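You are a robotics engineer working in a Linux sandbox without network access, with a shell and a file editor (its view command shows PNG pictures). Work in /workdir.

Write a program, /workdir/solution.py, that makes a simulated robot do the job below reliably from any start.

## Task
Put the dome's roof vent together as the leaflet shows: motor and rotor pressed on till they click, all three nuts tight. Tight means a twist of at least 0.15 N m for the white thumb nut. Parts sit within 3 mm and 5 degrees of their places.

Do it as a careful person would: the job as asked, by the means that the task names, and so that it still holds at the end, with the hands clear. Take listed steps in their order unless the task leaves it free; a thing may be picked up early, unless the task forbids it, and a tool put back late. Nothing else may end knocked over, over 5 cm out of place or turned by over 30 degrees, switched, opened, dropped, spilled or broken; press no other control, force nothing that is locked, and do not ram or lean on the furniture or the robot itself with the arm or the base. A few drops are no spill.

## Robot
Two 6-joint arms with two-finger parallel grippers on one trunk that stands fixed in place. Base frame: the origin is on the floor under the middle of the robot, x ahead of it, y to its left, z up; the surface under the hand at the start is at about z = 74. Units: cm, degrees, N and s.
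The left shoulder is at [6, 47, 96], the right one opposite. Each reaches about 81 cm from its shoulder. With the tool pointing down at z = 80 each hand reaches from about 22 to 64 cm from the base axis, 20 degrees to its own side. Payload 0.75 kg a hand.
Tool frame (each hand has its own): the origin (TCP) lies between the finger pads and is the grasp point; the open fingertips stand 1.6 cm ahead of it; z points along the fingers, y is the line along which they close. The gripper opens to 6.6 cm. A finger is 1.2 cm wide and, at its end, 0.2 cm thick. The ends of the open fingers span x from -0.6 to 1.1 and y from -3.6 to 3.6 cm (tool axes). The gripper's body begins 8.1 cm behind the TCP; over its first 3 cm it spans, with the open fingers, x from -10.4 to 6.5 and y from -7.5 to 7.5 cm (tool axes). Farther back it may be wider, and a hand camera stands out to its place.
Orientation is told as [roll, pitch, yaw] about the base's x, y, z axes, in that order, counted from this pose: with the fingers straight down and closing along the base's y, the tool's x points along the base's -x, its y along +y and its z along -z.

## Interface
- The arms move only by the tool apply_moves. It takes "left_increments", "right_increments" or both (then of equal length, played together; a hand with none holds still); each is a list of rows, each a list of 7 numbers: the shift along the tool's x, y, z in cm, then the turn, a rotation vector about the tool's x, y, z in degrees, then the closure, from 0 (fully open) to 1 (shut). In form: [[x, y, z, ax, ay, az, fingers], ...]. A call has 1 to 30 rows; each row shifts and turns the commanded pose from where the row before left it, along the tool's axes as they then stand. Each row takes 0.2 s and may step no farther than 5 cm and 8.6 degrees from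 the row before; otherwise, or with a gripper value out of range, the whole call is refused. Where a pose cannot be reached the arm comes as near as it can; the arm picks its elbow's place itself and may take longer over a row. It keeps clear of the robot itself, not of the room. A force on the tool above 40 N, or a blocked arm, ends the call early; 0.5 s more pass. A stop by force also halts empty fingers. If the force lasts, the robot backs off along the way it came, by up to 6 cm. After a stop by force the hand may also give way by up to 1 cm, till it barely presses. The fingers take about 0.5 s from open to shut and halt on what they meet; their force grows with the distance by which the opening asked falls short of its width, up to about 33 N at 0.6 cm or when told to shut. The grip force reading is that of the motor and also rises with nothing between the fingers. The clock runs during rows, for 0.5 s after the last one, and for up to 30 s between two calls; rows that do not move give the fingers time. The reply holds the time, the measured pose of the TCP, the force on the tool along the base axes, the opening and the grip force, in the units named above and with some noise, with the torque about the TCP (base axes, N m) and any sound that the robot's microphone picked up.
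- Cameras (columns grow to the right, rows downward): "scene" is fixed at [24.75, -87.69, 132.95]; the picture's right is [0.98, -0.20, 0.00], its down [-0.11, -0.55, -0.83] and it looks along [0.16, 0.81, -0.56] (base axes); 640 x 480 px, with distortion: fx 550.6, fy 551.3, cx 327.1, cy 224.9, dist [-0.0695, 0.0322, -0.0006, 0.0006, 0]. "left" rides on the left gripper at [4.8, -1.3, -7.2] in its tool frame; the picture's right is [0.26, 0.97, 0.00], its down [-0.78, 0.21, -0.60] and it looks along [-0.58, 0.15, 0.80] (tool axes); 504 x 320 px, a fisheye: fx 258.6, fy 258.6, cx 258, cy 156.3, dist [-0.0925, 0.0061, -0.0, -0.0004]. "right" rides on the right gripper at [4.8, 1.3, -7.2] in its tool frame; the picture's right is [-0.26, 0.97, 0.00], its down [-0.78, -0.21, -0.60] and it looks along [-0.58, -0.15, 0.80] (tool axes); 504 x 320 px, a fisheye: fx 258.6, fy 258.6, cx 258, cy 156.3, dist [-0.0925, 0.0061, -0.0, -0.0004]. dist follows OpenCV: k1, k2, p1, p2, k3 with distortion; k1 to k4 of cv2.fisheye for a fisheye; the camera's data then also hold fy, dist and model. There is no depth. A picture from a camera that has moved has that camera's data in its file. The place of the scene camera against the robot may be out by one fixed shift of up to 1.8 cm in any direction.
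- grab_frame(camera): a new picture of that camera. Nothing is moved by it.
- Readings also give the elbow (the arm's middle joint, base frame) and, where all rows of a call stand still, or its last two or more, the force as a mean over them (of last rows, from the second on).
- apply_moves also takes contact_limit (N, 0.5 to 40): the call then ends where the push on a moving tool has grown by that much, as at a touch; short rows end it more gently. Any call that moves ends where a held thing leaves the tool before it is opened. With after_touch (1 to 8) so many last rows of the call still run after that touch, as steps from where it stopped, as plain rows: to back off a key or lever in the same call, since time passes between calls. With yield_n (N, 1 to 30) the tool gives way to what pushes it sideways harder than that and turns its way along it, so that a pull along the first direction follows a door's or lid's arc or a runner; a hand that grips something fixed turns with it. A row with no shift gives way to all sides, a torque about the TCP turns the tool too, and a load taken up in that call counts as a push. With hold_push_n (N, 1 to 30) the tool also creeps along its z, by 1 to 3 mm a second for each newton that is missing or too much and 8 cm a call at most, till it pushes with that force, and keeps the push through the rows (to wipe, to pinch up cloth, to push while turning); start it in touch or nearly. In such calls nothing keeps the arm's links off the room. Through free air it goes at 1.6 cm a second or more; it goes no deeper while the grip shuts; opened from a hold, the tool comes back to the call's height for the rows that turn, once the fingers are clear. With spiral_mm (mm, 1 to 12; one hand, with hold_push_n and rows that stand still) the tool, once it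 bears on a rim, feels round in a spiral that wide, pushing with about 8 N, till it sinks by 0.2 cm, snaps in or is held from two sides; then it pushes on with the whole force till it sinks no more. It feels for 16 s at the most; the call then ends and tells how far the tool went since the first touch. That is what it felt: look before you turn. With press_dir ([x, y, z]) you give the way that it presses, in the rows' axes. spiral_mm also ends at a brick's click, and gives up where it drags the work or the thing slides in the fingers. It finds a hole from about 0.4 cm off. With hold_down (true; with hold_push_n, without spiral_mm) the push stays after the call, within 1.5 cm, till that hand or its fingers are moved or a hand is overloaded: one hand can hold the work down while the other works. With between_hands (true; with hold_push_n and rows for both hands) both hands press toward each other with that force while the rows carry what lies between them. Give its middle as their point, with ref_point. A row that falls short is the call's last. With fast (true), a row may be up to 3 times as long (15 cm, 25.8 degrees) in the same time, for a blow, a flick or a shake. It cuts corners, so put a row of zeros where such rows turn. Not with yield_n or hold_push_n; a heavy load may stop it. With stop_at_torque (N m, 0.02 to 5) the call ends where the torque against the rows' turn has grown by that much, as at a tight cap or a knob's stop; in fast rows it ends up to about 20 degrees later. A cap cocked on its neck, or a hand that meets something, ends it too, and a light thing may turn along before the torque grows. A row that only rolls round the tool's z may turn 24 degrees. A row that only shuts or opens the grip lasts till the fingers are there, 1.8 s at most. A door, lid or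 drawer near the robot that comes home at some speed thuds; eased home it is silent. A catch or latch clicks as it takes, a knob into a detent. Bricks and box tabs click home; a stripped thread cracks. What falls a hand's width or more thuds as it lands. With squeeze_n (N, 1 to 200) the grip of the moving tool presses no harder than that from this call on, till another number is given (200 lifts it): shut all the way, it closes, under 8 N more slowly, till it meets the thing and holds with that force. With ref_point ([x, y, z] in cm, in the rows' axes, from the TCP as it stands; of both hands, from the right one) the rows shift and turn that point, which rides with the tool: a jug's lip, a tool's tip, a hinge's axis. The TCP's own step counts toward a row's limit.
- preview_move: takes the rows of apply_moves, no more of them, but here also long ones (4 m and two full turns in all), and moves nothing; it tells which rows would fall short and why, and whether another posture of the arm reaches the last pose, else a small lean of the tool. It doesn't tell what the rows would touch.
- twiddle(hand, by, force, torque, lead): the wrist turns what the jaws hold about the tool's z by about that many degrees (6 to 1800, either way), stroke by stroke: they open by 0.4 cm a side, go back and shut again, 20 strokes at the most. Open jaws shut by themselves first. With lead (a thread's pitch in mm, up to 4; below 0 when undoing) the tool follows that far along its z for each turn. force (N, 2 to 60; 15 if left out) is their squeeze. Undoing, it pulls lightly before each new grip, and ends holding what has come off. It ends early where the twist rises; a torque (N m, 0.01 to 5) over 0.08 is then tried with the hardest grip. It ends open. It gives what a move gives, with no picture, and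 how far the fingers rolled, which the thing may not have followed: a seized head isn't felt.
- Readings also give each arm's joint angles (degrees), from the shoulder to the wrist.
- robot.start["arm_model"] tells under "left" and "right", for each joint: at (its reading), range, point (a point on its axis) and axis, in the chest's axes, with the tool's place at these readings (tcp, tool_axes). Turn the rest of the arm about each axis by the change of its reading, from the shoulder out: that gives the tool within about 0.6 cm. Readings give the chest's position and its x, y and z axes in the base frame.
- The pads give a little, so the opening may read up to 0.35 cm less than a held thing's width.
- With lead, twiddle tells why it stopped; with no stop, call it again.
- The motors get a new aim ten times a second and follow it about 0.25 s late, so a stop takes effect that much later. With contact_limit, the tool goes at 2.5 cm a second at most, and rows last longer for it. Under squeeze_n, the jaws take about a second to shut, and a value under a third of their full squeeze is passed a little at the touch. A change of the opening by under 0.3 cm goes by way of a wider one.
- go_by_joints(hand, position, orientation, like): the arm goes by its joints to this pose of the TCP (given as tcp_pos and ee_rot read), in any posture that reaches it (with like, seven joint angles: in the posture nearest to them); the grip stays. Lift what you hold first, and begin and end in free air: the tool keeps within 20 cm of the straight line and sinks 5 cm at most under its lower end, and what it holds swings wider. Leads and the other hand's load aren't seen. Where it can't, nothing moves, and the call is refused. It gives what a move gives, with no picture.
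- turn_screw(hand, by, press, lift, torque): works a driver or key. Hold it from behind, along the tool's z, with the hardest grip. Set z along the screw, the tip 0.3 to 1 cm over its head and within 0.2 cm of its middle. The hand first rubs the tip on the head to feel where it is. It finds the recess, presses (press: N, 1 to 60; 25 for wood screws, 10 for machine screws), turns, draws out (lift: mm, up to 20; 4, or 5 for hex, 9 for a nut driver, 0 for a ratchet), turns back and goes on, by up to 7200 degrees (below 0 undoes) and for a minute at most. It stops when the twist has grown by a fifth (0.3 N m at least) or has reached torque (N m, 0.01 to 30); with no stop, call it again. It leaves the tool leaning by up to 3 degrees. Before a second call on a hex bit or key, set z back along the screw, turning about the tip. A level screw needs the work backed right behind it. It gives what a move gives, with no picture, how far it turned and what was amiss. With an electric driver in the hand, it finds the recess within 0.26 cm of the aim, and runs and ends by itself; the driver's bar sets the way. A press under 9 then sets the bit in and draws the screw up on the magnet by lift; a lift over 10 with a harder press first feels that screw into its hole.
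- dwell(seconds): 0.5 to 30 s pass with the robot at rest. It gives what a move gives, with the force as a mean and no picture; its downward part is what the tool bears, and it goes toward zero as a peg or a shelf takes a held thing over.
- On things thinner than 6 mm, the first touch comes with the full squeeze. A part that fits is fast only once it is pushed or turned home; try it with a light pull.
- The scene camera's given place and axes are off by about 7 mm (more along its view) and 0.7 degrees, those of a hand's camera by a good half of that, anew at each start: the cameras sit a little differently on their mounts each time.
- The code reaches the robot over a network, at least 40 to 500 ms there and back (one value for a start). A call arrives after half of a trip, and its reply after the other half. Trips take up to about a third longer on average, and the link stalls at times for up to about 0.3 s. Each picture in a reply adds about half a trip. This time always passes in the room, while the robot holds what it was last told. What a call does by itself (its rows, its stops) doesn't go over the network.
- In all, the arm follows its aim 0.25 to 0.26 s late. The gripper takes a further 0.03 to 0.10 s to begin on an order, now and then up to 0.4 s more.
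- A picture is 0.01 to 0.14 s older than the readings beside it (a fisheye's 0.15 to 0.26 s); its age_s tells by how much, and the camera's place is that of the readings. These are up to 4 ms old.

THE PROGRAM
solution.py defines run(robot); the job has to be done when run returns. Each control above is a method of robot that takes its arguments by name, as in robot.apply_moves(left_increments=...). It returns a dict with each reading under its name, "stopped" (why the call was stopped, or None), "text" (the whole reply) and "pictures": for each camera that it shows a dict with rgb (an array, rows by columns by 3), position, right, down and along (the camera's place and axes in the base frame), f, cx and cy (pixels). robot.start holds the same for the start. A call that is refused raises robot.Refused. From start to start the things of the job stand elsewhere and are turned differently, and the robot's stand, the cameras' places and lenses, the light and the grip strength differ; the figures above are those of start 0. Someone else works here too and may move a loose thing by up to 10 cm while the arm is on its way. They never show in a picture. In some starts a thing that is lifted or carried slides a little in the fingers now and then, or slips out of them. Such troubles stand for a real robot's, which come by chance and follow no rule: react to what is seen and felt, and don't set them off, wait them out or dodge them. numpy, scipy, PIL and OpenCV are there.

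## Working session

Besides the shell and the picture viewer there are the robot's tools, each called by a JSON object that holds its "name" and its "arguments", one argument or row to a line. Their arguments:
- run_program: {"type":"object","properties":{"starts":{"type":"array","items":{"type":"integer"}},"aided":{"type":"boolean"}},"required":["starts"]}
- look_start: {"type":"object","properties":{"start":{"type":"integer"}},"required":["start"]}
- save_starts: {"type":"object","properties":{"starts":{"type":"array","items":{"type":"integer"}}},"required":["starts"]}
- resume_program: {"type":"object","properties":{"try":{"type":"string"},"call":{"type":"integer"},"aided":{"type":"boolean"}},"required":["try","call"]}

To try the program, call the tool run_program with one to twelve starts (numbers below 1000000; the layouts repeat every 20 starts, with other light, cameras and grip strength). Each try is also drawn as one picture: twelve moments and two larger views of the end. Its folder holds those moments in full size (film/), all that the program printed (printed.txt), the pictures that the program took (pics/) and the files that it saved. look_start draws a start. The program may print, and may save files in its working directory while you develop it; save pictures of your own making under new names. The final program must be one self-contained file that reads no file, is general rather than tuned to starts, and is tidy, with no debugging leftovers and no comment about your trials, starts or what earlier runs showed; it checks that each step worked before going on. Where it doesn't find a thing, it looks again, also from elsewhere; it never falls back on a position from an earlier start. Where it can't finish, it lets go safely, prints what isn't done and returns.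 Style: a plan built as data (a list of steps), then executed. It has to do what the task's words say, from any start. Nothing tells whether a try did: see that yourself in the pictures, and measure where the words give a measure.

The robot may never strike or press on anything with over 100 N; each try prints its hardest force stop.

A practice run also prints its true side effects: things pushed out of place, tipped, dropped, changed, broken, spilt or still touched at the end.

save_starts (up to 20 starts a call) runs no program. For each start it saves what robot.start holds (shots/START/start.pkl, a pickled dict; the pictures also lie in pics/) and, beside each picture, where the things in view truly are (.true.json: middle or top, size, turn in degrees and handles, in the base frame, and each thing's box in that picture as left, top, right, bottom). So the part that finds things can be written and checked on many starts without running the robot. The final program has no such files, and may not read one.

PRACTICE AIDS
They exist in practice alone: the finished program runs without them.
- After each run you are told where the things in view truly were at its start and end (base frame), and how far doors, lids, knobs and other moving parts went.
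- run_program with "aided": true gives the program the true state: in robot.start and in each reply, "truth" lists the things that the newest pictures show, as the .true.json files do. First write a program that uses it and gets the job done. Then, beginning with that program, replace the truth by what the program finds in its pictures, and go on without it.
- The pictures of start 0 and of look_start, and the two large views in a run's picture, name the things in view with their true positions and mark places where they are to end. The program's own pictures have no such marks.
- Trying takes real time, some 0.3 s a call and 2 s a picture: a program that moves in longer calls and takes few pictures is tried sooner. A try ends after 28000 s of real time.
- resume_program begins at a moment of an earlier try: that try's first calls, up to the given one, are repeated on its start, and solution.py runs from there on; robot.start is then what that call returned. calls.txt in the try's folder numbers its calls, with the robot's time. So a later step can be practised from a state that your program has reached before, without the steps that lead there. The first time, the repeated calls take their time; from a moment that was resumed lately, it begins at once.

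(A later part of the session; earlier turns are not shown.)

```bash
cd /workdir; ls runs/057_start1000 runs/057_start1002; cat runs/057_start1000/printed.txt; echo ----; cat runs/057_start1002/printed.txt
```

```text
runs/057_start1000:
calls.txt
film
film.png
pics
printed.txt
solution.py

runs/057_start1002:
calls.txt
film
film.png
pics
printed.txt
solution.py
start the first nut: the nut was not seen to sit well in the fingers
The vent is put together.
----
start the third nut: the nut was lost from sight as the hand came down
The vent is put together.
```

View /workdir/runs/057_start1000/film.png

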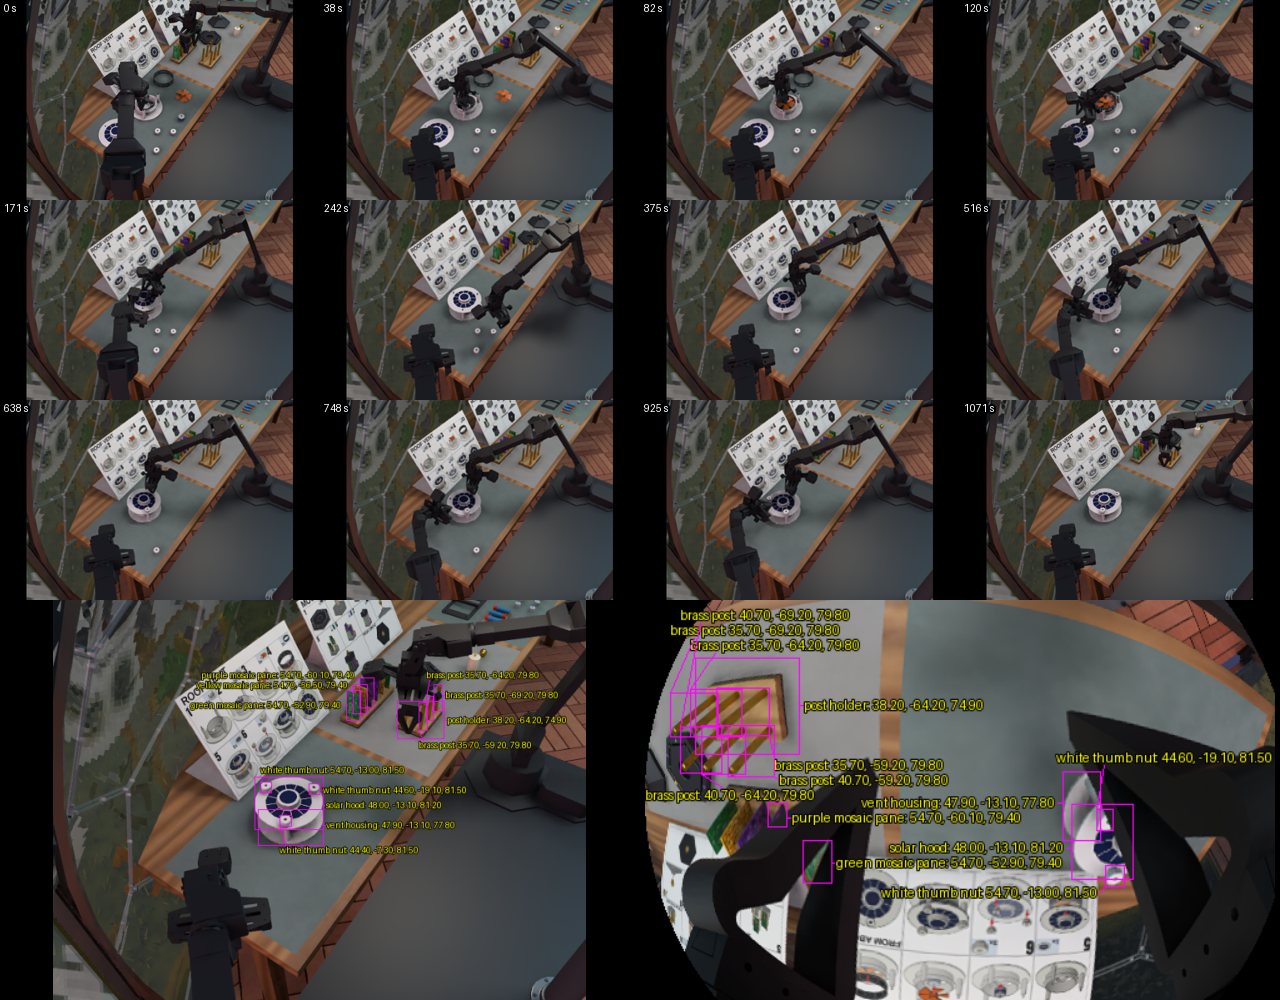

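```bash
cd /workdir; sed -n 1,420p solution.py
```

```text
"""Puts the dome's roof vent together: motor, rotor, screen, hood and three thumb nuts.

Each part is found by fitting its outline to the pictures of a hand's camera, and is brought to
its place by sight. The steps stand in PLAN, at the end; each one checks its own result and is
tried again, after a fresh look at the bench, if it has not worked.
"""

from contextlib import suppress
from dataclasses import dataclass, replace
from itertools import chain

import cv2
import numpy as np
from scipy.spatial.transform import Rotation

UP = np.array([0.0, 0.0, 1.0])
FINGERS_DOWN = np.diag([-1.0, 1.0, -1.0])


# ---------------------------------------------------------------- geometry

def turn(vector):
    """Rotation matrix of a rotation vector in degrees."""
    return Rotation.from_rotvec(np.radians(np.asarray(vector, float))).as_matrix()


def turn_of(matrix):
    """Rotation vector, in degrees, of a rotation matrix."""
    return Rotation.from_matrix(matrix[:3, :3]).as_rotvec(degrees=True)


def pose(position=(0, 0, 0), rotation=None):
    result = np.eye(4)
    result[:3, 3] = position
    if rotation is not None:
        result[:3, :3] = rotation
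    return result


def inverse(frame):
    return pose(-frame[:3, :3].T @ frame[:3, 3], frame[:3, :3].T)


def apply(frame, points):
    return np.asarray(points, float) @ frame[:3, :3].T + frame[:3, 3]


def norm(vectors):
    return np.linalg.norm(vectors, axis=-1)


def unit(vectors):
    return vectors / np.maximum(norm(vectors), 1e-9)[..., None]


def wrap(angle, period=360.0):
    return (angle + period / 2) % period - period / 2


def bearing(vector):
    return float(np.degrees(np.arctan2(vector[1], vector[0])))


def heading(angle):
    return np.array([np.cos(np.radians(angle)), np.sin(np.radians(angle)), 0.0])


def swing(source, target):
    """The shortest rotation that takes one unit vector to another."""
    axis = np.cross(source, target)
    return turn(unit(axis) * np.degrees(np.arctan2(norm(axis), source @ target)))


def lean_of(frame):
    """Angle between a frame's z axis and the z axis it is given in."""
    return float(np.degrees(np.arccos(np.clip(frame[2, 2], -1, 1))))


def apart(frame, other):
    """Distance between two frames as seen from above."""
    return float(norm(frame[:2, 3] - other[:2, 3]))


def gap(target, frame):
    """Shift (cm) and turn (degrees) from a frame to a target, along the base's axes."""
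    return np.concatenate([target[:3, 3] - frame[:3, 3], turn_of(target[:3, :3] @ frame[:3, :3].T)])


def shifted(frame, shift, spin=(0, 0, 0)):
    """The frame moved along, and turned about, the base's axes."""
    return pose(frame[:3, 3] + shift, turn(spin) @ frame[:3, :3])


def between(frame, target, step, angle):
    """Poses on the straight way to a target, at most step cm and angle degrees apart."""
    way = gap(target, frame)
    count = int(max(norm(way[:3]) / step, norm(way[3:]) / angle)) + 1
    return [shifted(frame, *np.split(way * index / count, 2)) for index in range(1, count + 1)]


def upright(frame):
    """The frame turned by the least angle that makes its z axis point up."""
    return pose(frame[:3, 3], swing(frame[:3, 2], UP) @ frame[:3, :3])


def steadied(frame):
    """The frame set upright if it leans by no more than a measuring error."""
    return upright(frame) if lean_of(frame) < 5 else frame


def hand_axes(yaw, tilt=0.0):
    """Tool axes with the fingers down, raised by tilt towards the direction yaw."""
    return turn([0, 0, yaw]) @ turn([0, -tilt, 0]) @ FINGERS_DOWN


# ---------------------------------------------------------------- pictures

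class Picture:
    """One picture with its lens, its camera's pose and a mask of usable pixels."""

    def __init__(self, data):
        self.rgb = np.asarray(data["rgb"]).astype(np.float32)
        self.smooth, self.blurred = (cv2.GaussianBlur(self.rgb, (0, 0), width) for width in (0.6, 1.2))
        self.focal = np.array([data["f"], data.get("fy", data["f"])], float)
        self.middle = np.array([data["cx"], data["cy"]], float)
        self.dist = np.array(data.get("dist", np.zeros(5)), float)
        self.fisheye = data.get("model") == "fisheye"
        axes = np.column_stack([data["right"], data["down"], data["along"]])
        self.camera = pose(data["position"], Rotation.from_matrix(axes).as_matrix())
        rows, columns = np.indices(self.rgb.shape[:2])
        self.usable = np.ones(rows.shape, np.uint8)
        if self.fisheye:
            self.usable[np.hypot(columns - self.middle[0], rows - self.middle[1]) > 0.985 * self.focal[0]] = 0

    def project(self, points):
        """Pixels of points given in the camera's frame."""
        flat, depth, k = points[..., :2], points[..., 2], self.dist
        if self.fisheye:
            radius = np.maximum(norm(flat), 1e-9)
            angle = np.minimum(np.arctan2(radius, depth), 1.6)
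            a2 = angle ** 2
            bent = flat * (angle * (1 + a2 * (k[0] + a2 * (k[1] + a2 * (k[2] + a2 * k[3])))) / radius)[..., None]
        else:
            flat = flat / np.maximum(depth, 1e-3)[..., None]
            x, y = flat[..., 0], flat[..., 1]
            r2 = x * x + y * y
            gain = 1 + r2 * (k[0] + r2 * (k[1] + r2 * k[4]))
            bent = np.stack([x * gain + 2 * k[2] * x * y + k[3] * (r2 + 2 * x * x),
                             y * gain + 2 * k[3] * x * y + k[2] * (r2 + 2 * y * y)], -1)
        return bent * self.focal + self.middle

    def ray(self, pixel):
        """Unit vector, in the camera's frame, through a pixel."""
        matrix = np.array([[self.focal[0], 0, self.middle[0]], [0, self.focal[1], self.middle[1]], [0, 0, 1]])
        undistort = cv2.fisheye.undistortPoints if self.fisheye else cv2.undistortPoints
        flat = undistort(np.array(pixel, float).reshape(1, 1, 2), matrix, self.dist)
        return unit(np.append(flat.ravel(), 1.0))

    def shows(self, pixels):
        return sample(self.usable, pixels, cv2.INTER_NEAREST, cv2.BORDER_CONSTANT) > 0


def sample(image, pixels, mode=cv2.INTER_LINEAR, border=cv2.BORDER_REPLICATE):
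    """Values of an image at an array of pixels."""
    flat = pixels.reshape(-1, 2).astype(np.float32)
    padded = np.zeros((len(flat) // 1024 + 1, 1024, 2), np.float32)
    padded.reshape(-1, 2)[:len(flat)] = flat
    values = cv2.remap(image, padded, None, mode, borderMode=border)
    return values.reshape((-1,) + image.shape[2:])[:len(flat)].reshape(pixels.shape[:-1] + image.shape[2:])


# ---------------------------------------------------------------- outlines and their fit to pictures

class Shape:
    """The edges of a part made of upright round pieces, and the solids that hide them.

    An edge's shade is +1 where it is lighter on its left (inside, for a ring), -1 where
    it is darker there and 0 where that depends on the light.
    """

    def __init__(self):
        self.edges, self.solids = [], []

    def ring(self, radius, z, shade=0, side=0, at=(0, 0), count=48, name="", foot=False):
        """A level circle; side +1 keeps the half that faces the camera, -1 the other. A foot shows whole from below."""
        angles = (np.arange(count) + 0.5) * 2 * np.pi / count
        outward = np.column_stack([np.cos(angles), np.sin(angles), np.zeros(count)])
        points = outward * radius + [at[0], at[1], z]
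        tangents = np.cross(UP, outward)

        def trace(eye):
            facing, from_below = np.sum(outward * (eye - points), 1), eye[2] < z
            return points, -tangents if from_below else tangents, (facing * side >= 0) | (foot and from_below)
        self.edges.append((trace, shade, name))
        return self

    def wall(self, radius, low, high, shade=0, at=(0, 0), count=5, name=""):
        """The two upright borders of a cylinder."""
        heights = np.tile(np.linspace(low, high, count), 2)
        hands = np.repeat([1.0, -1.0], count)

        def trace(eye):
            towards = eye[:2] - at[:2]
            angles = np.arctan2(towards[1], towards[0]) + hands * np.arccos(radius / max(norm(towards), radius))
            points = np.column_stack([at[0] + radius * np.cos(angles), at[1] + radius * np.sin(angles), heights])
            return points, hands[:, None] * UP, np.full(2 * count, norm(towards) > radius + 0.15 * (eye[2] - high))
        self.edges.append((trace, shade, name))
        return self

    def line(self, start, end, shade=0, count=5, name=""):
        start, end = np.array(start, float), np.array(end, float)
        points = start + ((np.arange(count) + 0.5) / count)[:, None] * (end - start)
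        tangents = np.tile(unit(end - start), (count, 1))
        self.edges.append((lambda eye: (points, tangents, np.ones(count, bool)), shade, name))
        return self

    def solid(self, inner, outer, low, high, at=(0, 0)):
        self.solids.append((np.array(at[:2], float), inner, outer, low, high))
        return self

    def carrying(self, other, at):
        """A new shape: this one with another standing at a point of it."""
        def placed(trace):
            def moved(eye):
                points, tangents, shown = trace(eye - at)
                return points + at, tangents, shown
            return moved
        both = Shape()
        both.edges = self.edges + [(placed(trace), shade, name) for trace, shade, name in other.edges]
        both.solids = self.solids + [(middle + at[:2], inner, outer, low + at[2], high + at[2])
                                     for middle, inner, outer, low, high in other.solids]
        return both

    def touches(self, points, margin):
        """Which points lie in the solids, these grown by margin."""
        inside = np.zeros(len(points), bool)
        for at, inner, outer, low, high in self.solids:
            out, z = norm(points[:, :2] - at), points[:, 2]
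            inside |= np.max([inner - out, out - outer, low - z, z - high], 0) < margin
        return inside

    def hides(self, points, eye, margin=-0.04):
        """Which points lie behind the solids, these grown by margin."""
        hidden = np.zeros(len(points), bool)
        way = eye - points
        rise = np.where(np.abs(way[:, 2]) < 1e-6, 1e-6, way[:, 2])
        for at, inner, outer, low, high in self.solids:
            ends = np.sort([(low - margin - points[:, 2]) / rise, (high + margin - points[:, 2]) / rise], 0).clip(0, 1)
            offset = points[:, :2] - at
            closest = (-np.sum(offset * way[:, :2], 1) / np.maximum(np.sum(way[:, :2] ** 2, 1), 1e-9)).clip(*ends)
            least, first, last = (norm(offset + way[:, :2] * part[:, None]) for part in (closest, *ends))
            hidden |= (ends[1] > ends[0]) & (least < outer + margin) & (np.maximum(first, last) > inner - margin)
        return hidden

    def outline(self, eye):
        """Points, tangents, shades, names and visibility of the edges as seen from eye."""
        traces = [trace(eye) for trace, _, _ in self.edges]
        points, tangents, shown = (np.concatenate(column) for column in zip(*traces))
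        sizes = [len(trace[0]) for trace in traces]
        shades = np.repeat([edge[1] for edge in self.edges], sizes)
        names = np.repeat([edge[2] for edge in self.edges], sizes)
        return points, tangents, shades, names, shown & ~self.hides(points, eye)


class Sight:
    """A shape in one picture; poses are given in a frame in which the camera stands at `camera`."""

    def __init__(self, picture, shape, camera=None, covers=()):
        self.picture, self.shape, self.covers = picture, shape, covers
        self.camera = picture.camera if camera is None else camera

    def trace(self, place):
        """The visible edge points of the shape standing at place."""
        to_camera = inverse(self.camera) @ place
        eye = inverse(to_camera)[:3, 3]
        points, tangents, shades, names, shown = self.shape.outline(eye)
        for shape, other in self.covers:
            across = inverse(other) @ place
            shown &= ~shape.hides(apply(across, points), apply(across, eye), 0.12)
        pixels = self.picture.project(apply(to_camera, points))
        along = unit(self.picture.project(apply(to_camera, points + 0.01 * tangents)) - pixels)
        keep = np.flatnonzero(shown & self.picture.shows(pixels))
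        left = np.column_stack([along[:, 1], -along[:, 0]])
        return Trace(to_camera, points[keep], pixels[keep], left[keep], shades[keep], names[keep])

    def match(self, trace, reach):
        """For each traced point, the offset in pixels of the likeliest edge within reach, and its weight."""
        steps = np.arange(-reach - 1, reach + 1.01, 0.5)
        spots = trace.pixels[:, None] + steps[:, None] * trace.left[:, None]
        along = trace.left[:, None, ::-1] * [1, -1]
        values = sum(sample(self.picture.smooth, spots + shift * along) for shift in (-1.0, 0.0, 1.0)) / 3
        slope = values[:, 2:] - values[:, :-2]
        size = edge_size(slope, trace.shades[:, None]) * self.picture.shows(spots[:, 1:-1])
        before, here, after = size[:, :-2], size[:, 1:-1], size[:, 2:]
        contrast = here / (values[:, 2:-2].mean(2) + 25) * ((here >= before) & (here > after))
        best = np.argmax(np.sqrt(contrast) * np.exp(-0.5 * (steps[2:-2] / (0.7 * reach)) ** 2), 1)
        rows = np.arange(len(best))
        a, b, c = before[rows, best], here[rows, best], after[rows, best]
        offsets = steps[2:-2][best] + np.clip(0.25 * (c - a) / np.maximum(2 * b - a - c, 1e-6), -0.25, 0.25)
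        return offsets, np.clip((contrast[rows, best] - 0.015) / 0.06, 0, 1)


@dataclass
class Trace:
    """The visible edge points of a shape, their pixels, and the picture's direction to the left of each edge."""
    to_camera: np.ndarray
    points: np.ndarray
    pixels: np.ndarray
    left: np.ndarray
    shades: np.ndarray
    names: np.ndarray


def edge_size(slope, shades):
    """Size of a colour slope, or zero where it runs against the expected shade."""
    return np.sqrt(np.mean(slope ** 2, -1)) * (slope.mean(-1) * shades >= 0)


class Fit:
    """The pose at which shapes' edges lie on those of their pictures.

    spread holds the pose's likely error around `expected` (cm along and degrees about its own
    axes). score is the share of the visible edge points that were found.
    """

    def __init__(self, sights, start, spread, reaches=(6, 4, 3, 2, 2), expected=None):
        self.place = start
        expected = start if expected is None else expected
        stiffness = 1 / np.asarray(spread, float) ** 2
        for reach in reaches:
            slopes, offsets, weights, _ = self.measure(sights, reach)
            drift = inverse(expected) @ self.place
            drift = np.concatenate([drift[:3, 3], turn_of(drift)])
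            step = np.zeros(6)
            for width in np.array([0.8, 0.5, 0.35, 0.3]) * reach:
                trust = weights / (1 + ((offsets - slopes @ step) / width) ** 2) ** 2
                normal = slopes.T @ (slopes * trust[:, None]) + np.diag(stiffness)
                step = np.linalg.solve(normal, slopes.T @ (trust * offsets) - stiffness * drift)
            self.place = self.place @ pose(step[:3], turn(step[3:]))
        _, offsets, weights, self.names = self.measure(sights, 3)
        self.found = np.minimum(2 * weights, 1) * np.exp(-0.5 * (offsets / 0.9) ** 2)
        self.count = len(offsets)
        self.score = float(self.found.sum() / max(self.count, 15))

    def measure(self, sights, reach):
        """For all edge points: how the pose moves them, the offsets and weights of their matches, and their names."""
        columns = []
        for sight in sights:
            trace = sight.trace(self.place)
            moves = [np.broadcast_to(axis, trace.points.shape) for axis in np.eye(3)]
            moves += [np.radians(np.cross(axis, trace.points)) for axis in np.eye(3)]
            moved = sight.picture.project(apply(trace.to_camera, trace.points + 0.01 * np.array(moves)))
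            slopes = np.sum((moved - trace.pixels) * trace.left, 2).T / 0.01
            columns.append((slopes, *sight.match(trace, reach), trace.names))
        return [np.concatenate(column) for column in zip(*columns)]

    def share(self, name):
        """Share of the visible points of the named edges that were found."""
        chosen = self.names == name
        return float(self.found[chosen].sum() / max(chosen.sum(), 10))


def sweep(sight, place, reach):
    """Slides the outline over the picture by up to reach pixels; gives the best score and pose."""
    trace = sight.trace(place)
    if len(trace.points) < 8:
        return 0.0, place
    thin = slice(None, None, len(trace.points) // 160 + 1)
    steps = np.arange(-reach, reach + 0.1, 2.0)
    shifts = np.stack(np.meshgrid(steps, steps), -1).reshape(-1, 2)
    spots = trace.pixels[thin] + shifts[:, None]
    ahead, behind = (sample(sight.picture.blurred, spots + way * trace.left[thin]) for way in (1.5, -1.5))
    contrast = edge_size(ahead - behind, trace.shades[thin]) / ((ahead + behind).mean(2) / 2 + 25)
    shown = sight.picture.shows(spots)
    scores = np.sum(np.minimum(contrast / 0.2, 1) * shown, 1) / np.maximum(shown.sum(1), 0.8 * shown.shape[1])
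    best = np.argmax(scores)
    middle = trace.pixels.mean(0)
    slide = swing(sight.picture.ray(middle), sight.picture.ray(middle + shifts[best]))
    centre = apply(trace.to_camera, trace.points.mean(0))
    return float(scores[best]), pose(sight.camera[:3, :3] @ (slide @ centre - centre)) @ place


# ---------------------------------------------------------------- the parts (cm, origin under the middle)

FLANGE_TOP, CUP_FLOOR, CUP_TOP, LEDGE, RIM_TOP, POST_TOP, STUD_TOP = 0.7, 0.8, 1.7, 3.4, 4.2, 6.24, 7.5
MOTOR_TOP, SHAFT_TOP, HUB_TOP, SCREEN_TOP, PLATE_TOP, KNOB_TOP, NUT_TOP = 2.43, 3.5, 1.93, 2.73, 0.38, 2.02, 1.65
BLADE_END, BLADE_WIDTH = (4.0, 0, 0.5), 3.15
STUDS = [6.8 * heading(angle) for angle in (0, 120, 240)]


def housing_shape():
    shape = Shape().ring(8.21, FLANGE_TOP, 1, count=96, name="flange").ring(5.61, LEDGE, 1, side=1)
    shape.ring(4.757, RIM_TOP, -1, count=72).ring(5.057, RIM_TOP, 1, count=72)
    shape.ring(2.018, CUP_TOP, 1, count=36, name="cup").ring(1.56, CUP_TOP, -1, side=-1, count=24)
    shape.solid(4.79, 5.03, 0, RIM_TOP).solid(4.8, 5.6, LEDGE - 0.3, LEDGE)
    shape.solid(1.68, 1.95, 0, CUP_TOP).solid(4.8, 8.2, 0, FLANGE_TOP)
    for stud in STUDS:
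        shape.wall(0.703, 1.2, POST_TOP - 0.5, at=stud, count=10, name="post")
        shape.ring(0.66, POST_TOP, 1, at=stud, count=14, name="post")
        shape.solid(0, 0.68, 0, POST_TOP, stud).solid(0, 0.25, 0, STUD_TOP, stud)
        for side in (1, -1):
            offset = 0.31 * side * np.cross(UP, unit(stud)) + 0.67 * UP
            shape.line(2.3 * unit(stud) + offset, 4.4 * unit(stud) + offset, -side, name="spoke")
    return shape


def motor_shape():
    shape = Shape().ring(1.49, MOTOR_TOP, name="top").ring(1.535, 0, side=1, count=24, foot=True)
    shape.ring(1.6, 2.02, side=1, name="band").ring(1.6, 1.235, side=1, name="band")
    return shape.wall(1.6, 0.4, 2.0).solid(0, 1.45, 0, MOTOR_TOP).solid(0, 0.17, 0, SHAFT_TOP)


def rotor_shape():
    shape = Shape().ring(1.187, HUB_TOP, count=32, name="hub").solid(0, 1.15, 0, HUB_TOP)
    for angle in range(0, 360, 72):
        root_low, tip_low, tip_high, root_high = np.array(
            [[2, -1.19, 0.19], [4.067, -1.666, 0.18], [4.067, 1.666, 0.87], [2, 1.19, 0.84]]) @ turn([0, 0, angle]).T
        shape.line(root_low, tip_low).line(tip_low, tip_high, count=7).line(tip_high, root_high)
    return shape
```

{"name": "run_program", "arguments": {
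  "starts": [1012,1013,1014,1015,1016,1017,1018,1019,1034,1040,1042,1057]
}}

```text
start 1012: the program ran to its end; ended at 887 s after 649 calls; force stops 0; side effects: none; picture: runs/058_start1012/film.png
truly, at the start (base frame, cm): vent housing middle [48.2, -14.1, 77.8], turned -90.0 degrees; insect screen middle [50.5, -33.8, 75.4], turned -67.0 degrees; solar hood middle [50.7, 5.8, 75.0], turned -90.0 degrees; fan motor middle [32.6, -20.0, 75.7], turned -110.0 degrees; fan rotor middle [35.9, -35.1, 75.0], turned -113.0 degrees; white thumb nut middle [33.8, 8.9, 74.8], turned -106.0 degrees; white thumb nut middle [33.8, 0.9, 74.8], turned -124.0 degrees; white thumb nut middle [29.4, -5.9, 74.8], turned -128.0 degrees; vent leaflet middle [72.0, -31.2, 87.3], turned -90.0 degrees; green mosaic pane middle [54.7, -52.9, 79.4], turned 0.0 degrees; brass post middle [40.7, -59.2, 79.8], turned -90.0 degrees; brass post middle [35.7, -59.2, 79.8], turned -90.0 degrees; yellow mosaic pane middle [54.7, -56.5, 79.4], turned 0.0 degrees
truly, at the end (base frame, cm): vent housing middle [48.6, -14.7, 77.8], turned -88.0 degrees; insect screen middle [48.6, -14.6, 78.8], turned -50.0 degrees; solar hood middle [48.7, -14.6, 81.2], turned -88.0 degrees; white thumb nut middle [45.0, -8.9, 81.5], turned 141.0 degrees; white thumb nut middle [55.4, -14.4, 81.5], turned -8.0 degrees; white thumb nut middle [45.5, -20.7, 81.5], turned -99.0 degrees; brass post middle [35.7, -59.2, 79.8], turned -90.0 degrees; brass post middle [40.7, -59.2, 79.8], turned -90.0 degrees; brass post middle [35.7, -64.2, 79.8], turned -90.0 degrees; brass post middle [40.7, -64.2, 79.8], turned -90.0 degrees; green mosaic pane middle [54.7, -52.9, 79.4], turned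 0.0 degrees; yellow mosaic pane middle [54.7, -56.5, 79.4], turned 0.0 degrees; post holder middle [38.2, -64.2, 74.9], turned -90.0 degrees; brass post middle [35.7, -69.2, 79.8], turned -90.0 degrees; purple mosaic pane middle [54.7, -60.1, 79.4], turned 0.0 degrees; brass post middle [40.7, -69.2, 79.8], turned -90.0 degrees
truly, parts that move: dome door turns from 0 (shut) to 95 (open) degrees: 0 at the start, 0 to 0 on the way, 0 at the end
The vent is put together.

start 1013: the program ran to its end; ended at 861 s after 640 calls; force stops 0; side effects: none; picture: runs/058_start1013/film.png
truly, at the start (base frame, cm): vent housing middle [48.3, -13.6, 77.8], turned -81.0 degrees; insect screen middle [51.2, -33.7, 75.4], turned -85.0 degrees; solar hood middle [50.7, 5.8, 75.0], turned -90.0 degrees; fan motor middle [30.3, -18.9, 75.7], turned -52.0 degrees; fan rotor middle [35.1, -30.9, 75.0], turned -106.0 degrees; white thumb nut middle [29.9, 8.5, 74.8], turned -111.0 degrees; white thumb nut middle [30.4, 0.4, 74.8], turned -81.0 degrees; white thumb nut middle [30.8, -8.9, 74.8], turned -106.0 degrees; brass post middle [35.7, -59.2, 79.8], turned -90.0 degrees; brass post middle [40.7, -59.2, 79.8], turned -90.0 degrees; green mosaic pane middle [54.7, -52.9, 79.4], turned 0.0 degrees
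truly, at the end (base frame, cm): vent housing middle [47.3, -14.1, 77.8], turned -80.0 degrees; insect screen middle [47.3, -14.2, 78.8], turned -62.0 degrees; solar hood middle [47.4, -14.1, 81.2], turned -80.0 degrees; white thumb nut middle [42.9, -8.9, 81.5], turned 176.0 degrees; white thumb nut middle [54.0, -12.9, 81.5], turned 26.0 degrees; white thumb nut middle [45.0, -20.5, 81.5], turned -69.0 degrees; brass post middle [35.7, -59.2, 79.8], turned -90.0 degrees; brass post middle [40.7, -59.2, 79.8], turned -90.0 degrees; brass post middle [35.7, -64.2, 79.8], turned -90.0 degrees; green mosaic pane middle [54.7, -52.9, 79.4], turned 0.0 degrees; brass post middle [40.7, -64.2, 79.8], turned -90.0 degrees; yellow mosaic pane middle [54.7, -56.5, 79.4], turned 0.0 degrees; post holder middle [38.2, -64.2, 74.9], turned -90.0 degrees; brass post middle [35.7, -69.2, 79.8], turned -90.0 degrees; purple mosaic pane middle [54.7, -60.1, 79.4], turned 0.0 degrees; brass post middle [40.7, -69.2, 79.8], turned -90.0 degrees
truly, parts that move: dome door turns from 0 (shut) to 95 (open) degrees: 0 at the start, 0 to 0 on the way, 0 at the end
set the hood on the studs: the hood left the fingers
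The vent is put together.

start 1014: the program ran to its end; ended at 958 s after 641 calls; force stops 0; side effects: none; picture: runs/058_start1014/film.png
truly, at the start (base frame, cm): vent housing middle [48.2, -14.2, 77.8], turned -90.0 degrees; insect screen middle [53.2, -34.1, 75.4], turned -89.0 degrees; solar hood middle [50.7, 5.8, 75.0], turned -90.0 degrees; fan motor middle [29.5, -11.5, 75.7], turned -65.0 degrees; fan rotor middle [35.7, -31.8, 75.0], turned -97.0 degrees; white thumb nut middle [30.9, 10.2, 74.8], turned -59.0 degrees; white thumb nut middle [30.3, 3.6, 74.8], turned -110.0 degrees; white thumb nut middle [35.6, -2.0, 74.8], turned -77.0 degrees; green mosaic pane middle [54.7, -52.9, 79.4], turned 0.0 degrees; brass post middle [40.7, -59.2, 79.8], turned -90.0 degrees; brass post middle [35.7, -59.2, 79.8], turned -90.0 degrees; vent leaflet middle [72.0, -31.2, 87.3], turned -90.0 degrees; yellow mosaic pane middle [54.7, -56.5, 79.4], turned 0.0 degrees; brass post middle [40.7, -64.2, 79.8], turned -90.0 degrees; purple mosaic pane middle [54.7, -60.1, 79.4], turned 0.0 degrees; brass post middle [35.7, -64.2, 79.8], turned -90.0 degrees
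truly, at the end (base frame, cm): vent housing middle [48.0, -13.7, 77.8], turned -89.0 degrees; insect screen middle [48.0, -13.7, 78.8], turned -77.0 degrees; solar hood middle [48.0, -13.7, 81.2], turned -89.0 degrees; white thumb nut middle [44.4, -7.9, 81.5], turned 173.0 degrees; white thumb nut middle [54.8, -13.6, 81.5], turned 33.0 degrees; white thumb nut middle [44.7, -19.7, 81.5], turned -44.0 degrees; brass post middle [35.7, -59.2, 79.8], turned -90.0 degrees; brass post middle [40.7, -59.2, 79.8], turned -90.0 degrees; brass post middle [35.7, -64.2, 79.8], turned -90.0 degrees; brass post middle [40.7, -64.2, 79.8], turned -90.0 degrees; green mosaic pane middle [54.7, -52.9, 79.4], turned 0.0 degrees; yellow mosaic pane middle [54.7, -56.5, 79.4], turned 0.0 degrees; post holder middle [38.2, -64.2, 74.9], turned -90.0 degrees; brass post middle [35.7, -69.2, 79.8], turned -90.0 degrees; purple mosaic pane middle [54.7, -60.1, 79.4], turned 0.0 degrees; brass post middle [40.7, -69.2, 79.8], turned -90.0 degrees
truly, parts that move: dome door turns from 0 (shut) to 95 (open) degrees: 0 at the start, 0 to 0 on the way, 0 at the end
The vent is put together.

start 1015: the program ran to its end; ended at 912 s after 637 calls; force stops 0; side effects: none; picture: runs/058_start1015/film.png
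truly, at the start (base frame, cm): vent housing middle [48.2, -14.2, 77.8], turned -90.0 degrees; insect screen middle [52.4, -35.4, 75.4], turned -89.0 degrees; solar hood middle [50.7, 5.8, 75.0], turned -90.0 degrees; fan motor middle [28.9, -17.8, 75.7], turned -101.0 degrees; fan rotor middle [36.1, -29.7, 75.0], turned -118.0 degrees; white thumb nut middle [31.7, 8.9, 74.8], turned -71.0 degrees; white thumb nut middle [29.6, -2.4, 74.8], turned -94.0 degrees; white thumb nut middle [37.2, -2.0, 74.8], turned -69.0 degrees; green mosaic pane middle [54.7, -52.9, 79.4], turned 0.0 degrees; brass post middle [40.7, -59.2, 79.8], turned -90.0 degrees; yellow mosaic pane middle [54.7, -56.5, 79.4], turned 0.0 degrees; brass post middle [35.7, -59.2, 79.8], turned -90.0 degrees; purple mosaic pane middle [54.7, -60.1, 79.4], turned 0.0 degrees; brass post middle [40.7, -64.2, 79.8], turned -90.0 degrees; brass post middle [35.7, -64.2, 79.8], turned -90.0 degrees; vent leaflet middle [72.0, -31.2, 87.3], turned -90.0 degrees
truly, at the end (base frame, cm): vent housing middle [48.8, -14.7, 77.8], turned -89.0 degrees; insect screen middle [48.7, -14.8, 78.8], turned -69.0 degrees; solar hood middle [48.8, -14.7, 81.2], turned -89.0 degrees; white thumb nut middle [45.3, -8.9, 81.5], turned 166.0 degrees; white thumb nut middle [45.4, -20.6, 81.5], turned -59.0 degrees; white thumb nut middle [55.6, -14.6, 81.5], turned 77.0 degrees; brass post middle [35.7, -59.2, 79.8], turned -90.0 degrees; brass post middle [40.7, -59.2, 79.8], turned -90.0 degrees; brass post middle [35.7, -64.2, 79.8], turned -90.0 degrees; brass post middle [40.7, -64.2, 79.8], turned -90.0 degrees; green mosaic pane middle [54.7, -52.9, 79.4], turned 0.0 degrees; yellow mosaic pane middle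 [54.7, -56.5, 79.4], turned 0.0 degrees; post holder middle [38.2, -64.2, 74.9], turned -90.0 degrees; brass post middle [35.7, -69.2, 79.8], turned -90.0 degrees; brass post middle [40.7, -69.2, 79.8], turned -90.0 degrees; purple mosaic pane middle [54.7, -60.1, 79.4], turned 0.0 degrees
truly, parts that move: dome door turns from 0 (shut) to 95 (open) degrees: 0 at the start, 0 to 0 on the way, 0 at the end
The vent is put together.

start 1016: the program ran to its end; ended at 890 s after 691 calls; force stops 0; side effects: none; picture: runs/058_start1016/film.png
truly, at the start (base frame, cm): vent housing middle [48.2, -14.2, 77.8], turned -90.0 degrees; insect screen middle [51.1, -34.4, 75.4], turned -67.0 degrees; solar hood middle [50.7, 5.8, 75.0], turned -90.0 degrees; fan motor middle [28.9, -18.7, 75.7], turned -60.0 degrees; fan rotor middle [34.3, -30.5, 75.0], turned -97.0 degrees; white thumb nut middle [29.4, -2.6, 74.8], turned -85.0 degrees; white thumb nut middle [31.6, 2.5, 74.8], turned -85.0 degrees; white thumb nut middle [36.3, -2.8, 74.8], turned -103.0 degrees; green mosaic pane middle [54.7, -52.9, 79.4], turned 0.0 degrees; brass post middle [40.7, -59.2, 79.8], turned -90.0 degrees; brass post middle [35.7, -59.2, 79.8], turned -90.0 degrees; yellow mosaic pane middle [54.7, -56.5, 79.4], turned 0.0 degrees; purple mosaic pane middle [54.7, -60.1, 79.4], turned 0.0 degrees; brass post middle [40.7, -64.2, 79.8], turned -90.0 degrees; brass post middle [35.7, -64.2, 79.8], turned -90.0 degrees; vent leaflet middle [72.0, -31.2, 87.3], turned -90.0 degrees
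truly, at the end (base frame, cm): vent housing middle [47.7, -12.6, 77.8], turned -87.0 degrees; insect screen middle [47.7, -12.6, 78.8], turned -47.0 degrees; solar hood middle [47.7, -12.6, 81.2], turned -87.0 degrees; white thumb nut middle [44.6, -18.7, 81.5], turned -65.0 degrees; white thumb nut middle [44.0, -6.9, 81.5], turned 151.0 degrees; white thumb nut middle [54.5, -12.2, 81.5], turned 34.0 degrees; brass post middle [35.7, -59.2, 79.8], turned -90.0 degrees; brass post middle [40.7, -59.2, 79.8], turned -90.0 degrees; brass post middle [35.7, -64.2, 79.8], turned -90.0 degrees; brass post middle [40.7, -64.2, 79.8], turned -90.0 degrees; green mosaic pane middle [54.7, -52.9, 79.4], turned 0.0 degrees; yellow mosaic pane middle [54.7, -56.5, 79.4], turned 0.0 degrees; post holder middle [38.2, -64.2, 74.9], turned -90.0 degrees; brass post middle [35.7, -69.2, 79.8], turned -90.0 degrees; brass post middle [40.7, -69.2, 79.8], turned -90.0 degrees; purple mosaic pane middle [54.7, -60.1, 79.4], turned 0.0 degrees
truly, parts that move: dome door turns from 0 (shut) to 95 (open) degrees: 0 at the start, 0 to 0 on the way, 0 at the end
The vent is put together.

start 1017: the program ran to its end; ended at 879 s after 622 calls; force stops 0; side effects: none; picture: runs/058_start1017/film.png
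truly, at the start (base frame, cm): vent housing middle [48.2, -14.2, 77.8], turned -90.0 degrees; insect screen middle [52.7, -34.8, 75.4], turned -86.0 degrees; solar hood middle [51.7, 5.3, 75.0], turned -93.0 degrees; fan motor middle [31.9, -22.0, 75.7], turned -71.0 degrees; fan rotor middle [36.7, -31.1, 75.0], turned -90.0 degrees; white thumb nut middle [32.1, 10.5, 74.8], turned -69.0 degrees; white thumb nut middle [28.3, -1.5, 74.8], turned -64.0 degrees; white thumb nut middle [33.9, -4.9, 74.8], turned -96.0 degrees; vent leaflet middle [72.0, -31.2, 87.3], turned -90.0 degrees
truly, at the end (base frame, cm): vent housing middle [48.7, -14.2, 77.8], turned -88.0 degrees; insect screen middle [48.7, -14.2, 78.8], turned -68.0 degrees; solar hood middle [48.7, -14.1, 81.2], turned -88.0 degrees; white thumb nut middle [45.0, -8.4, 81.5], turned -173.0 degrees; white thumb nut middle [55.5, -13.9, 81.5], turned 72.0 degrees; white thumb nut middle [45.5, -20.2, 81.5], turned -65.0 degrees; brass post middle [35.7, -59.2, 79.8], turned -90.0 degrees; brass post middle [40.7, -59.2, 79.8], turned -90.0 degrees; brass post middle [35.7, -64.2, 79.8], turned -90.0 degrees; green mosaic pane middle [54.7, -52.9, 79.4], turned 0.0 degrees; brass post middle [40.7, -64.2, 79.8], turned -90.0 degrees; yellow mosaic pane middle [54.7, -56.5, 79.4], turned 0.0 degrees; post holder middle [38.2, -64.2, 74.9], turned -90.0 degrees; brass post middle [35.7, -69.2, 79.8], turned -90.0 degrees; purple mosaic pane middle [54.7, -60.1, 79.4], turned 0.0 degrees; brass post middle [40.7, -69.2, 79.8], turned -90.0 degrees
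truly, parts that move: dome door turns from 0 (shut) to 95 (open) degrees: 0 at the start, 0 to 0 on the way, 0 at the end
The vent is put together.

start 1018: the program ran to its end; ended at 877 s after 645 calls; force stops 0; side effects: none; picture: runs/058_start1018/film.png
truly, at the start (base frame, cm): vent housing middle [47.2, -14.0, 77.8], turned -69.0 degrees; insect screen middle [51.7, -37.2, 75.4], turned -76.0 degrees; solar hood middle [50.7, 5.8, 75.0], turned -90.0 degrees; fan motor middle [29.6, -17.3, 75.7], turned -70.0 degrees; fan rotor middle [35.3, -30.0, 75.0], turned -103.0 degrees; white thumb nut middle [37.3, 13.1, 74.8], turned -90.0 degrees; white thumb nut middle [29.8, 0.9, 74.8], turned -91.0 degrees; white thumb nut middle [33.9, -2.7, 74.8], turned -60.0 degrees; brass post middle [35.7, -59.2, 79.8], turned -90.0 degrees; brass post middle [40.7, -59.2, 79.8], turned -90.0 degrees; green mosaic pane middle [54.7, -52.9, 79.4], turned 0.0 degrees; vent leaflet middle [72.0, -31.2, 87.3], turned -90.0 degrees
truly, at the end (base frame, cm): vent housing middle [47.8, -15.2, 77.8], turned -69.0 degrees; insect screen middle [47.8, -15.3, 78.8], turned -35.0 degrees; solar hood middle [47.8, -15.3, 81.2], turned -69.0 degrees; white thumb nut middle [42.6, -10.9, 81.5], turned 178.0 degrees; white thumb nut middle [54.2, -12.8, 81.5], turned 50.0 degrees; white thumb nut middle [46.7, -21.9, 81.5], turned -13.0 degrees; brass post middle [35.7, -59.2, 79.8], turned -90.0 degrees; brass post middle [40.7, -59.2, 79.8], turned -90.0 degrees; brass post middle [35.7, -64.2, 79.8], turned -90.0 degrees; brass post middle [40.7, -64.2, 79.8], turned -90.0 degrees; green mosaic pane middle [54.7, -52.9, 79.4], turned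 0.0 degrees; yellow mosaic pane middle [54.7, -56.5, 79.4], turned 0.0 degrees; post holder middle [38.2, -64.2, 74.9], turned -90.0 degrees; brass post middle [35.7, -69.2, 79.8], turned -90.0 degrees; brass post middle [40.7, -69.2, 79.8], turned -90.0 degrees; purple mosaic pane middle [54.7, -60.1, 79.4], turned 0.0 degrees
truly, parts that move: dome door turns from 0 (shut) to 95 (open) degrees: 0 at the start, 0 to 0 on the way, 0 at the end
The vent is put together.

start 1019: the program ran to its end; ended at 811 s after 648 calls; force stops 0; side effects: none; picture: runs/058_start1019/film.png
truly, at the start (base frame, cm): vent housing middle [48.2, -14.2, 77.8], turned -90.0 degrees; insect screen middle [51.9, -34.4, 75.4], turned -73.0 degrees; solar hood middle [50.5, 5.4, 75.0], turned -89.0 degrees; fan motor middle [31.4, -22.5, 75.7], turned -57.0 degrees; fan rotor middle [34.1, -33.0, 75.0], turned -104.0 degrees; white thumb nut middle [34.8, 8.5, 74.8], turned -92.0 degrees; white thumb nut middle [34.7, 0.2, 74.8], turned -91.0 degrees; white thumb nut middle [28.3, -9.7, 74.8], turned -57.0 degrees; vent leaflet middle [72.0, -31.2, 87.3], turned -90.0 degrees; green mosaic pane middle [54.7, -52.9, 79.4], turned 0.0 degrees; brass post middle [40.7, -59.2, 79.8], turned -90.0 degrees; brass post middle [35.7, -59.2, 79.8], turned -90.0 degrees; yellow mosaic pane middle [54.7, -56.5, 79.4], turned 0.0 degrees
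truly, at the end (base frame, cm): vent housing middle [48.7, -14.1, 77.8], turned -88.0 degrees; insect screen middle [48.7, -14.1, 78.8], turned -70.0 degrees; solar hood middle [48.7, -14.0, 81.2], turned -89.0 degrees; white thumb nut middle [45.1, -8.3, 81.5], turned 151.0 degrees; white thumb nut middle [55.5, -13.9, 81.5], turned 39.0 degrees; white thumb nut middle [45.4, -20.1, 81.5], turned -31.0 degrees; brass post middle [35.7, -59.2, 79.8], turned -90.0 degrees; brass post middle [40.7, -59.2, 79.8], turned -90.0 degrees; brass post middle [35.7, -64.2, 79.8], turned -90.0 degrees; brass post middle [40.7, -64.2, 79.8], turned -90.0 degrees; green mosaic pane middle [54.7, -52.9, 79.4], turned 0.0 degrees; yellow mosaic pane middle [54.7, -56.5, 79.4], turned 0.0 degrees; post holder middle [38.2, -64.2, 74.9], turned -90.0 degrees; brass post middle [35.7, -69.2, 79.8], turned -90.0 degrees; purple mosaic pane middle [54.7, -60.1, 79.4], turned 0.0 degrees; brass post middle [40.7, -69.2, 79.8], turned -90.0 degrees
truly, parts that move: dome door turns from 0 (shut) to 95 (open) degrees: 0 at the start, 0 to 0 on the way, 0 at the end
The vent is put together.

start 1034: the program ran to its end; ended at 857 s after 680 calls; force stops 0; side effects: none; picture: runs/058_start1034/film.png
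truly, at the start (base frame, cm): vent housing middle [48.2, -14.2, 77.8], turned -90.0 degrees; insect screen middle [53.2, -34.1, 75.4], turned -89.0 degrees; solar hood middle [50.7, 5.8, 75.0], turned -90.0 degrees; fan motor middle [29.5, -11.5, 75.7], turned -65.0 degrees; fan rotor middle [35.7, -31.8, 75.0], turned -97.0 degrees; white thumb nut middle [30.9, 10.2, 74.8], turned -59.0 degrees; white thumb nut middle [30.3, 3.6, 74.8], turned -110.0 degrees; white thumb nut middle [35.6, -2.0, 74.8], turned -77.0 degrees; brass post middle [35.7, -59.2, 79.8], turned -90.0 degrees; vent leaflet middle [72.0, -31.2, 87.3], turned -90.0 degrees; green mosaic pane middle [54.7, -52.9, 79.4], turned 0.0 degrees; brass post middle [40.7, -59.2, 79.8], turned -90.0 degrees
truly, at the end (base frame, cm): vent housing middle [48.1, -14.0, 77.8], turned -91.0 degrees; insect screen middle [48.1, -14.0, 78.8], turned -82.0 degrees; solar hood middle [48.1, -14.0, 81.2], turned -91.0 degrees; white thumb nut middle [44.8, -8.1, 81.5], turned -177.0 degrees; white thumb nut middle [54.9, -14.1, 81.5], turned 20.0 degrees; white thumb nut middle [44.6, -19.9, 81.5], turned -43.0 degrees; brass post middle [35.7, -59.2, 79.8], turned -90.0 degrees; brass post middle [40.7, -59.2, 79.8], turned -90.0 degrees; brass post middle [35.7, -64.2, 79.8], turned -90.0 degrees; brass post middle [40.7, -64.2, 79.8], turned -90.0 degrees; green mosaic pane middle [54.7, -52.9, 79.4], turned 0.0 degrees; yellow mosaic pane middle [54.7, -56.5, 79.4], turned 0.0 degrees; post holder middle [38.2, -64.2, 74.9], turned -90.0 degrees; brass post middle [35.7, -69.2, 79.8], turned -90.0 degrees; purple mosaic pane middle [54.7, -60.1, 79.4], turned 0.0 degrees; brass post middle [40.7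, -69.2, 79.8], turned -90.0 degrees
truly, parts that move: dome door turns from 0 (shut) to 95 (open) degrees: 0 at the start, 0 to 0 on the way, 0 at the end
The vent is put together.

start 1040: the program ran to its end; ended at 914 s after 598 calls; force stops 0; side effects: none; picture: runs/058_start1040/film.png
truly, at the start (base frame, cm): vent housing middle [48.2, -14.2, 77.8], turned -90.0 degrees; insect screen middle [51.8, -35.2, 75.4], turned -86.0 degrees; solar hood middle [50.7, 5.8, 75.0], turned -90.0 degrees; fan motor middle [29.8, -17.8, 75.7], turned -105.0 degrees; fan rotor middle [36.7, -31.1, 75.0], turned -90.0 degrees; white thumb nut middle [29.5, 3.2, 74.8], turned -123.0 degrees; white thumb nut middle [28.7, -9.0, 74.8], turned -67.0 degrees; white thumb nut middle [34.9, -5.3, 74.8], turned -82.0 degrees; brass post middle [35.7, -59.2, 79.8], turned -90.0 degrees; brass post middle [40.7, -59.2, 79.8], turned -90.0 degrees; green mosaic pane middle [54.7, -52.9, 79.4], turned 0.0 degrees; brass post middle [35.7, -64.2, 79.8], turned -90.0 degrees; brass post middle [40.7, -64.2, 79.8], turned -90.0 degrees; yellow mosaic pane middle [54.7, -56.5, 79.4], turned 0.0 degrees; purple mosaic pane middle [54.7, -60.1, 79.4], turned 0.0 degrees; post holder middle [38.2, -64.2, 74.9], turned -90.0 degrees
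truly, at the end (base frame, cm): vent housing middle [48.4, -14.5, 77.8], turned -88.0 degrees; insect screen middle [48.4, -14.4, 78.8], turned -72.0 degrees; solar hood middle [48.4, -14.5, 81.2], turned -88.0 degrees; white thumb nut middle [44.8, -8.7, 81.5], turned 114.0 degrees; white thumb nut middle [45.2, -20.5, 81.5], turned -23.0 degrees; white thumb nut middle [55.2, -14.2, 81.5], turned 61.0 degrees; brass post middle [35.7, -59.2, 79.8], turned -90.0 degrees; brass post middle [40.7, -59.2, 79.8], turned -90.0 degrees; brass post middle [35.7, -64.2, 79.8], turned -90.0 degrees; brass post middle [40.7, -64.2, 79.8], turned -90.0 degrees; green mosaic pane middle [54.7, -52.9, 79.4], turned 0.0 degrees; yellow mosaic pane middle [54.7, -56.5, 79.4], turned 0.0 degrees; post holder middle [38.2, -64.2, 74.9], turned -90.0 degrees; brass post middle [35.7, -69.2, 79.8], turned -90.0 degrees; brass post middle [40.7, -69.2, 79.8], turned -90.0 degrees; purple mosaic pane middle [54.7, -60.1, 79.4], turned 0.0 degrees
truly, parts that move: dome door turns from 0 (shut) to 95 (open) degrees: 0 at the start, 0 to 0 on the way, 0 at the end
The vent is put together.

start 1042: the program ran to its end; ended at 901 s after 632 calls; force stops 0; side effects: none; picture: runs/058_start1042/film.png
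truly, at the start (base frame, cm): vent housing middle [47.8, -12.7, 77.8], turned -93.0 degrees; insect screen middle [52.7, -32.2, 75.4], turned -90.0 degrees; solar hood middle [50.7, 5.8, 75.0], turned -90.0 degrees; fan motor middle [28.5, -20.3, 75.7], turned -94.0 degrees; fan rotor middle [39.4, -36.2, 75.0], turned -76.0 degrees; white thumb nut middle [35.6, 9.3, 74.8], turned -68.0 degrees; white thumb nut middle [30.3, 2.8, 74.8], turned -95.0 degrees; white thumb nut middle [31.7, -6.0, 74.8], turned -105.0 degrees; green mosaic pane middle [54.7, -52.9, 79.4], turned 0.0 degrees; vent leaflet middle [72.0, -31.2, 87.3], turned -90.0 degrees; brass post middle [40.7, -59.2, 79.8], turned -90.0 degrees; yellow mosaic pane middle [54.7, -56.5, 79.4], turned 0.0 degrees; brass post middle [35.7, -59.2, 79.8], turned -90.0 degrees; purple mosaic pane middle [54.7, -60.1, 79.4], turned 0.0 degrees; brass post middle [40.7, -64.2, 79.8], turned -90.0 degrees; brass post middle [35.7, -64.2, 79.8], turned -90.0 degrees
truly, at the end (base frame, cm): vent housing middle [47.7, -13.1, 77.8], turned -91.0 degrees; insect screen middle [47.7, -13.1, 78.8], turned -82.0 degrees; solar hood middle [47.7, -13.2, 81.2], turned -91.0 degrees; white thumb nut middle [44.4, -7.2, 81.5], turned 171.0 degrees; white thumb nut middle [54.5, -13.2, 81.5], turned 26.0 degrees; white thumb nut middle [44.2, -19.0, 81.5], turned -35.0 degrees; brass post middle [35.7, -59.2, 79.8], turned -90.0 degrees; brass post middle [40.7, -59.2, 79.8], turned -90.0 degrees; brass post middle [35.7, -64.2, 79.8], turned -90.0 degrees; brass post middle [40.7, -64.2, 79.8], turned -90.0 degrees; green mosaic pane middle [54.7, -52.9, 79.4], turned 0.0 degrees; yellow mosaic pane middle [54.7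, -56.5, 79.4], turned 0.0 degrees; post holder middle [38.2, -64.2, 74.9], turned -90.0 degrees; brass post middle [35.7, -69.2, 79.8], turned -90.0 degrees; brass post middle [40.7, -69.2, 79.8], turned -90.0 degrees; purple mosaic pane middle [54.7, -60.1, 79.4], turned 0.0 degrees
truly, parts that move: dome door turns from 0 (shut) to 95 (open) degrees: 0 at the start, 0 to 0 on the way, 0 at the end
press the rotor onto the shaft till it clicks: the rotor was lost from sight as the hand came down
The vent is put together.

start 1057: the program ran to its end; ended at 882 s after 587 calls; force stops 0; side effects: none; picture: runs/058_start1057/film.png
truly, at the start (base frame, cm): vent housing middle [48.2, -14.2, 77.8], turned -90.0 degrees; insect screen middle [52.7, -34.8, 75.4], turned -86.0 degrees; solar hood middle [51.7, 5.3, 75.0], turned -93.0 degrees; fan motor middle [31.9, -22.0, 75.7], turned -71.0 degrees; fan rotor middle [36.7, -31.1, 75.0], turned -90.0 degrees; white thumb nut middle [32.1, 10.5, 74.8], turned -69.0 degrees; white thumb nut middle [28.3, -1.5, 74.8], turned -64.0 degrees; white thumb nut middle [33.9, -4.9, 74.8], turned -96.0 degrees; brass post middle [35.7, -59.2, 79.8], turned -90.0 degrees; green mosaic pane middle [54.7, -52.9, 79.4], turned 0.0 degrees; vent leaflet middle [72.0, -31.2, 87.3], turned -90.0 degrees; brass post middle [40.7, -59.2, 79.8], turned -90.0 degrees; yellow mosaic pane middle [54.7, -56.5, 79.4], turned 0.0 degrees
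truly, at the end (base frame, cm): vent housing middle [48.0, -13.7, 77.8], turned -87.0 degrees; insect screen middle [47.9, -13.7, 78.8], turned -70.0 degrees; solar hood middle [48.0, -13.7, 81.2], turned -87.0 degrees; white thumb nut middle [44.3, -8.0, 81.5], turned 169.0 degrees; white thumb nut middle [54.8, -13.3, 81.5], turned 69.0 degrees; white thumb nut middle [44.9, -19.8, 81.5], turned -65.0 degrees; brass post middle [35.7, -59.2, 79.8], turned -90.0 degrees; brass post middle [40.7, -59.2, 79.8], turned -90.0 degrees; brass post middle [35.7, -64.2, 79.8], turned -90.0 degrees; brass post middle [40.7, -64.2, 79.8], turned -90.0 degrees; green mosaic pane middle [54.7, -52.9, 79.4], turned 0.0 degrees; yellow mosaic pane middle [54.7, -56.5, 79.4], turned 0.0 degrees; post holder middle [38.2, -64.2, 74.9], turned -90.0 degrees; brass post middle [35.7, -69.2, 79.8], turned -90.0 degrees; brass post middle [40.7, -69.2, 79.8], turned -90.0 degrees; purple mosaic pane middle [54.7, -60.1, 79.4], turned 0.0 degrees
truly, parts that move: dome door turns from 0 (shut) to 95 (open) degrees: 0 at the start, 0 to 0 on the way, 0 at the end
The vent is put together.
```

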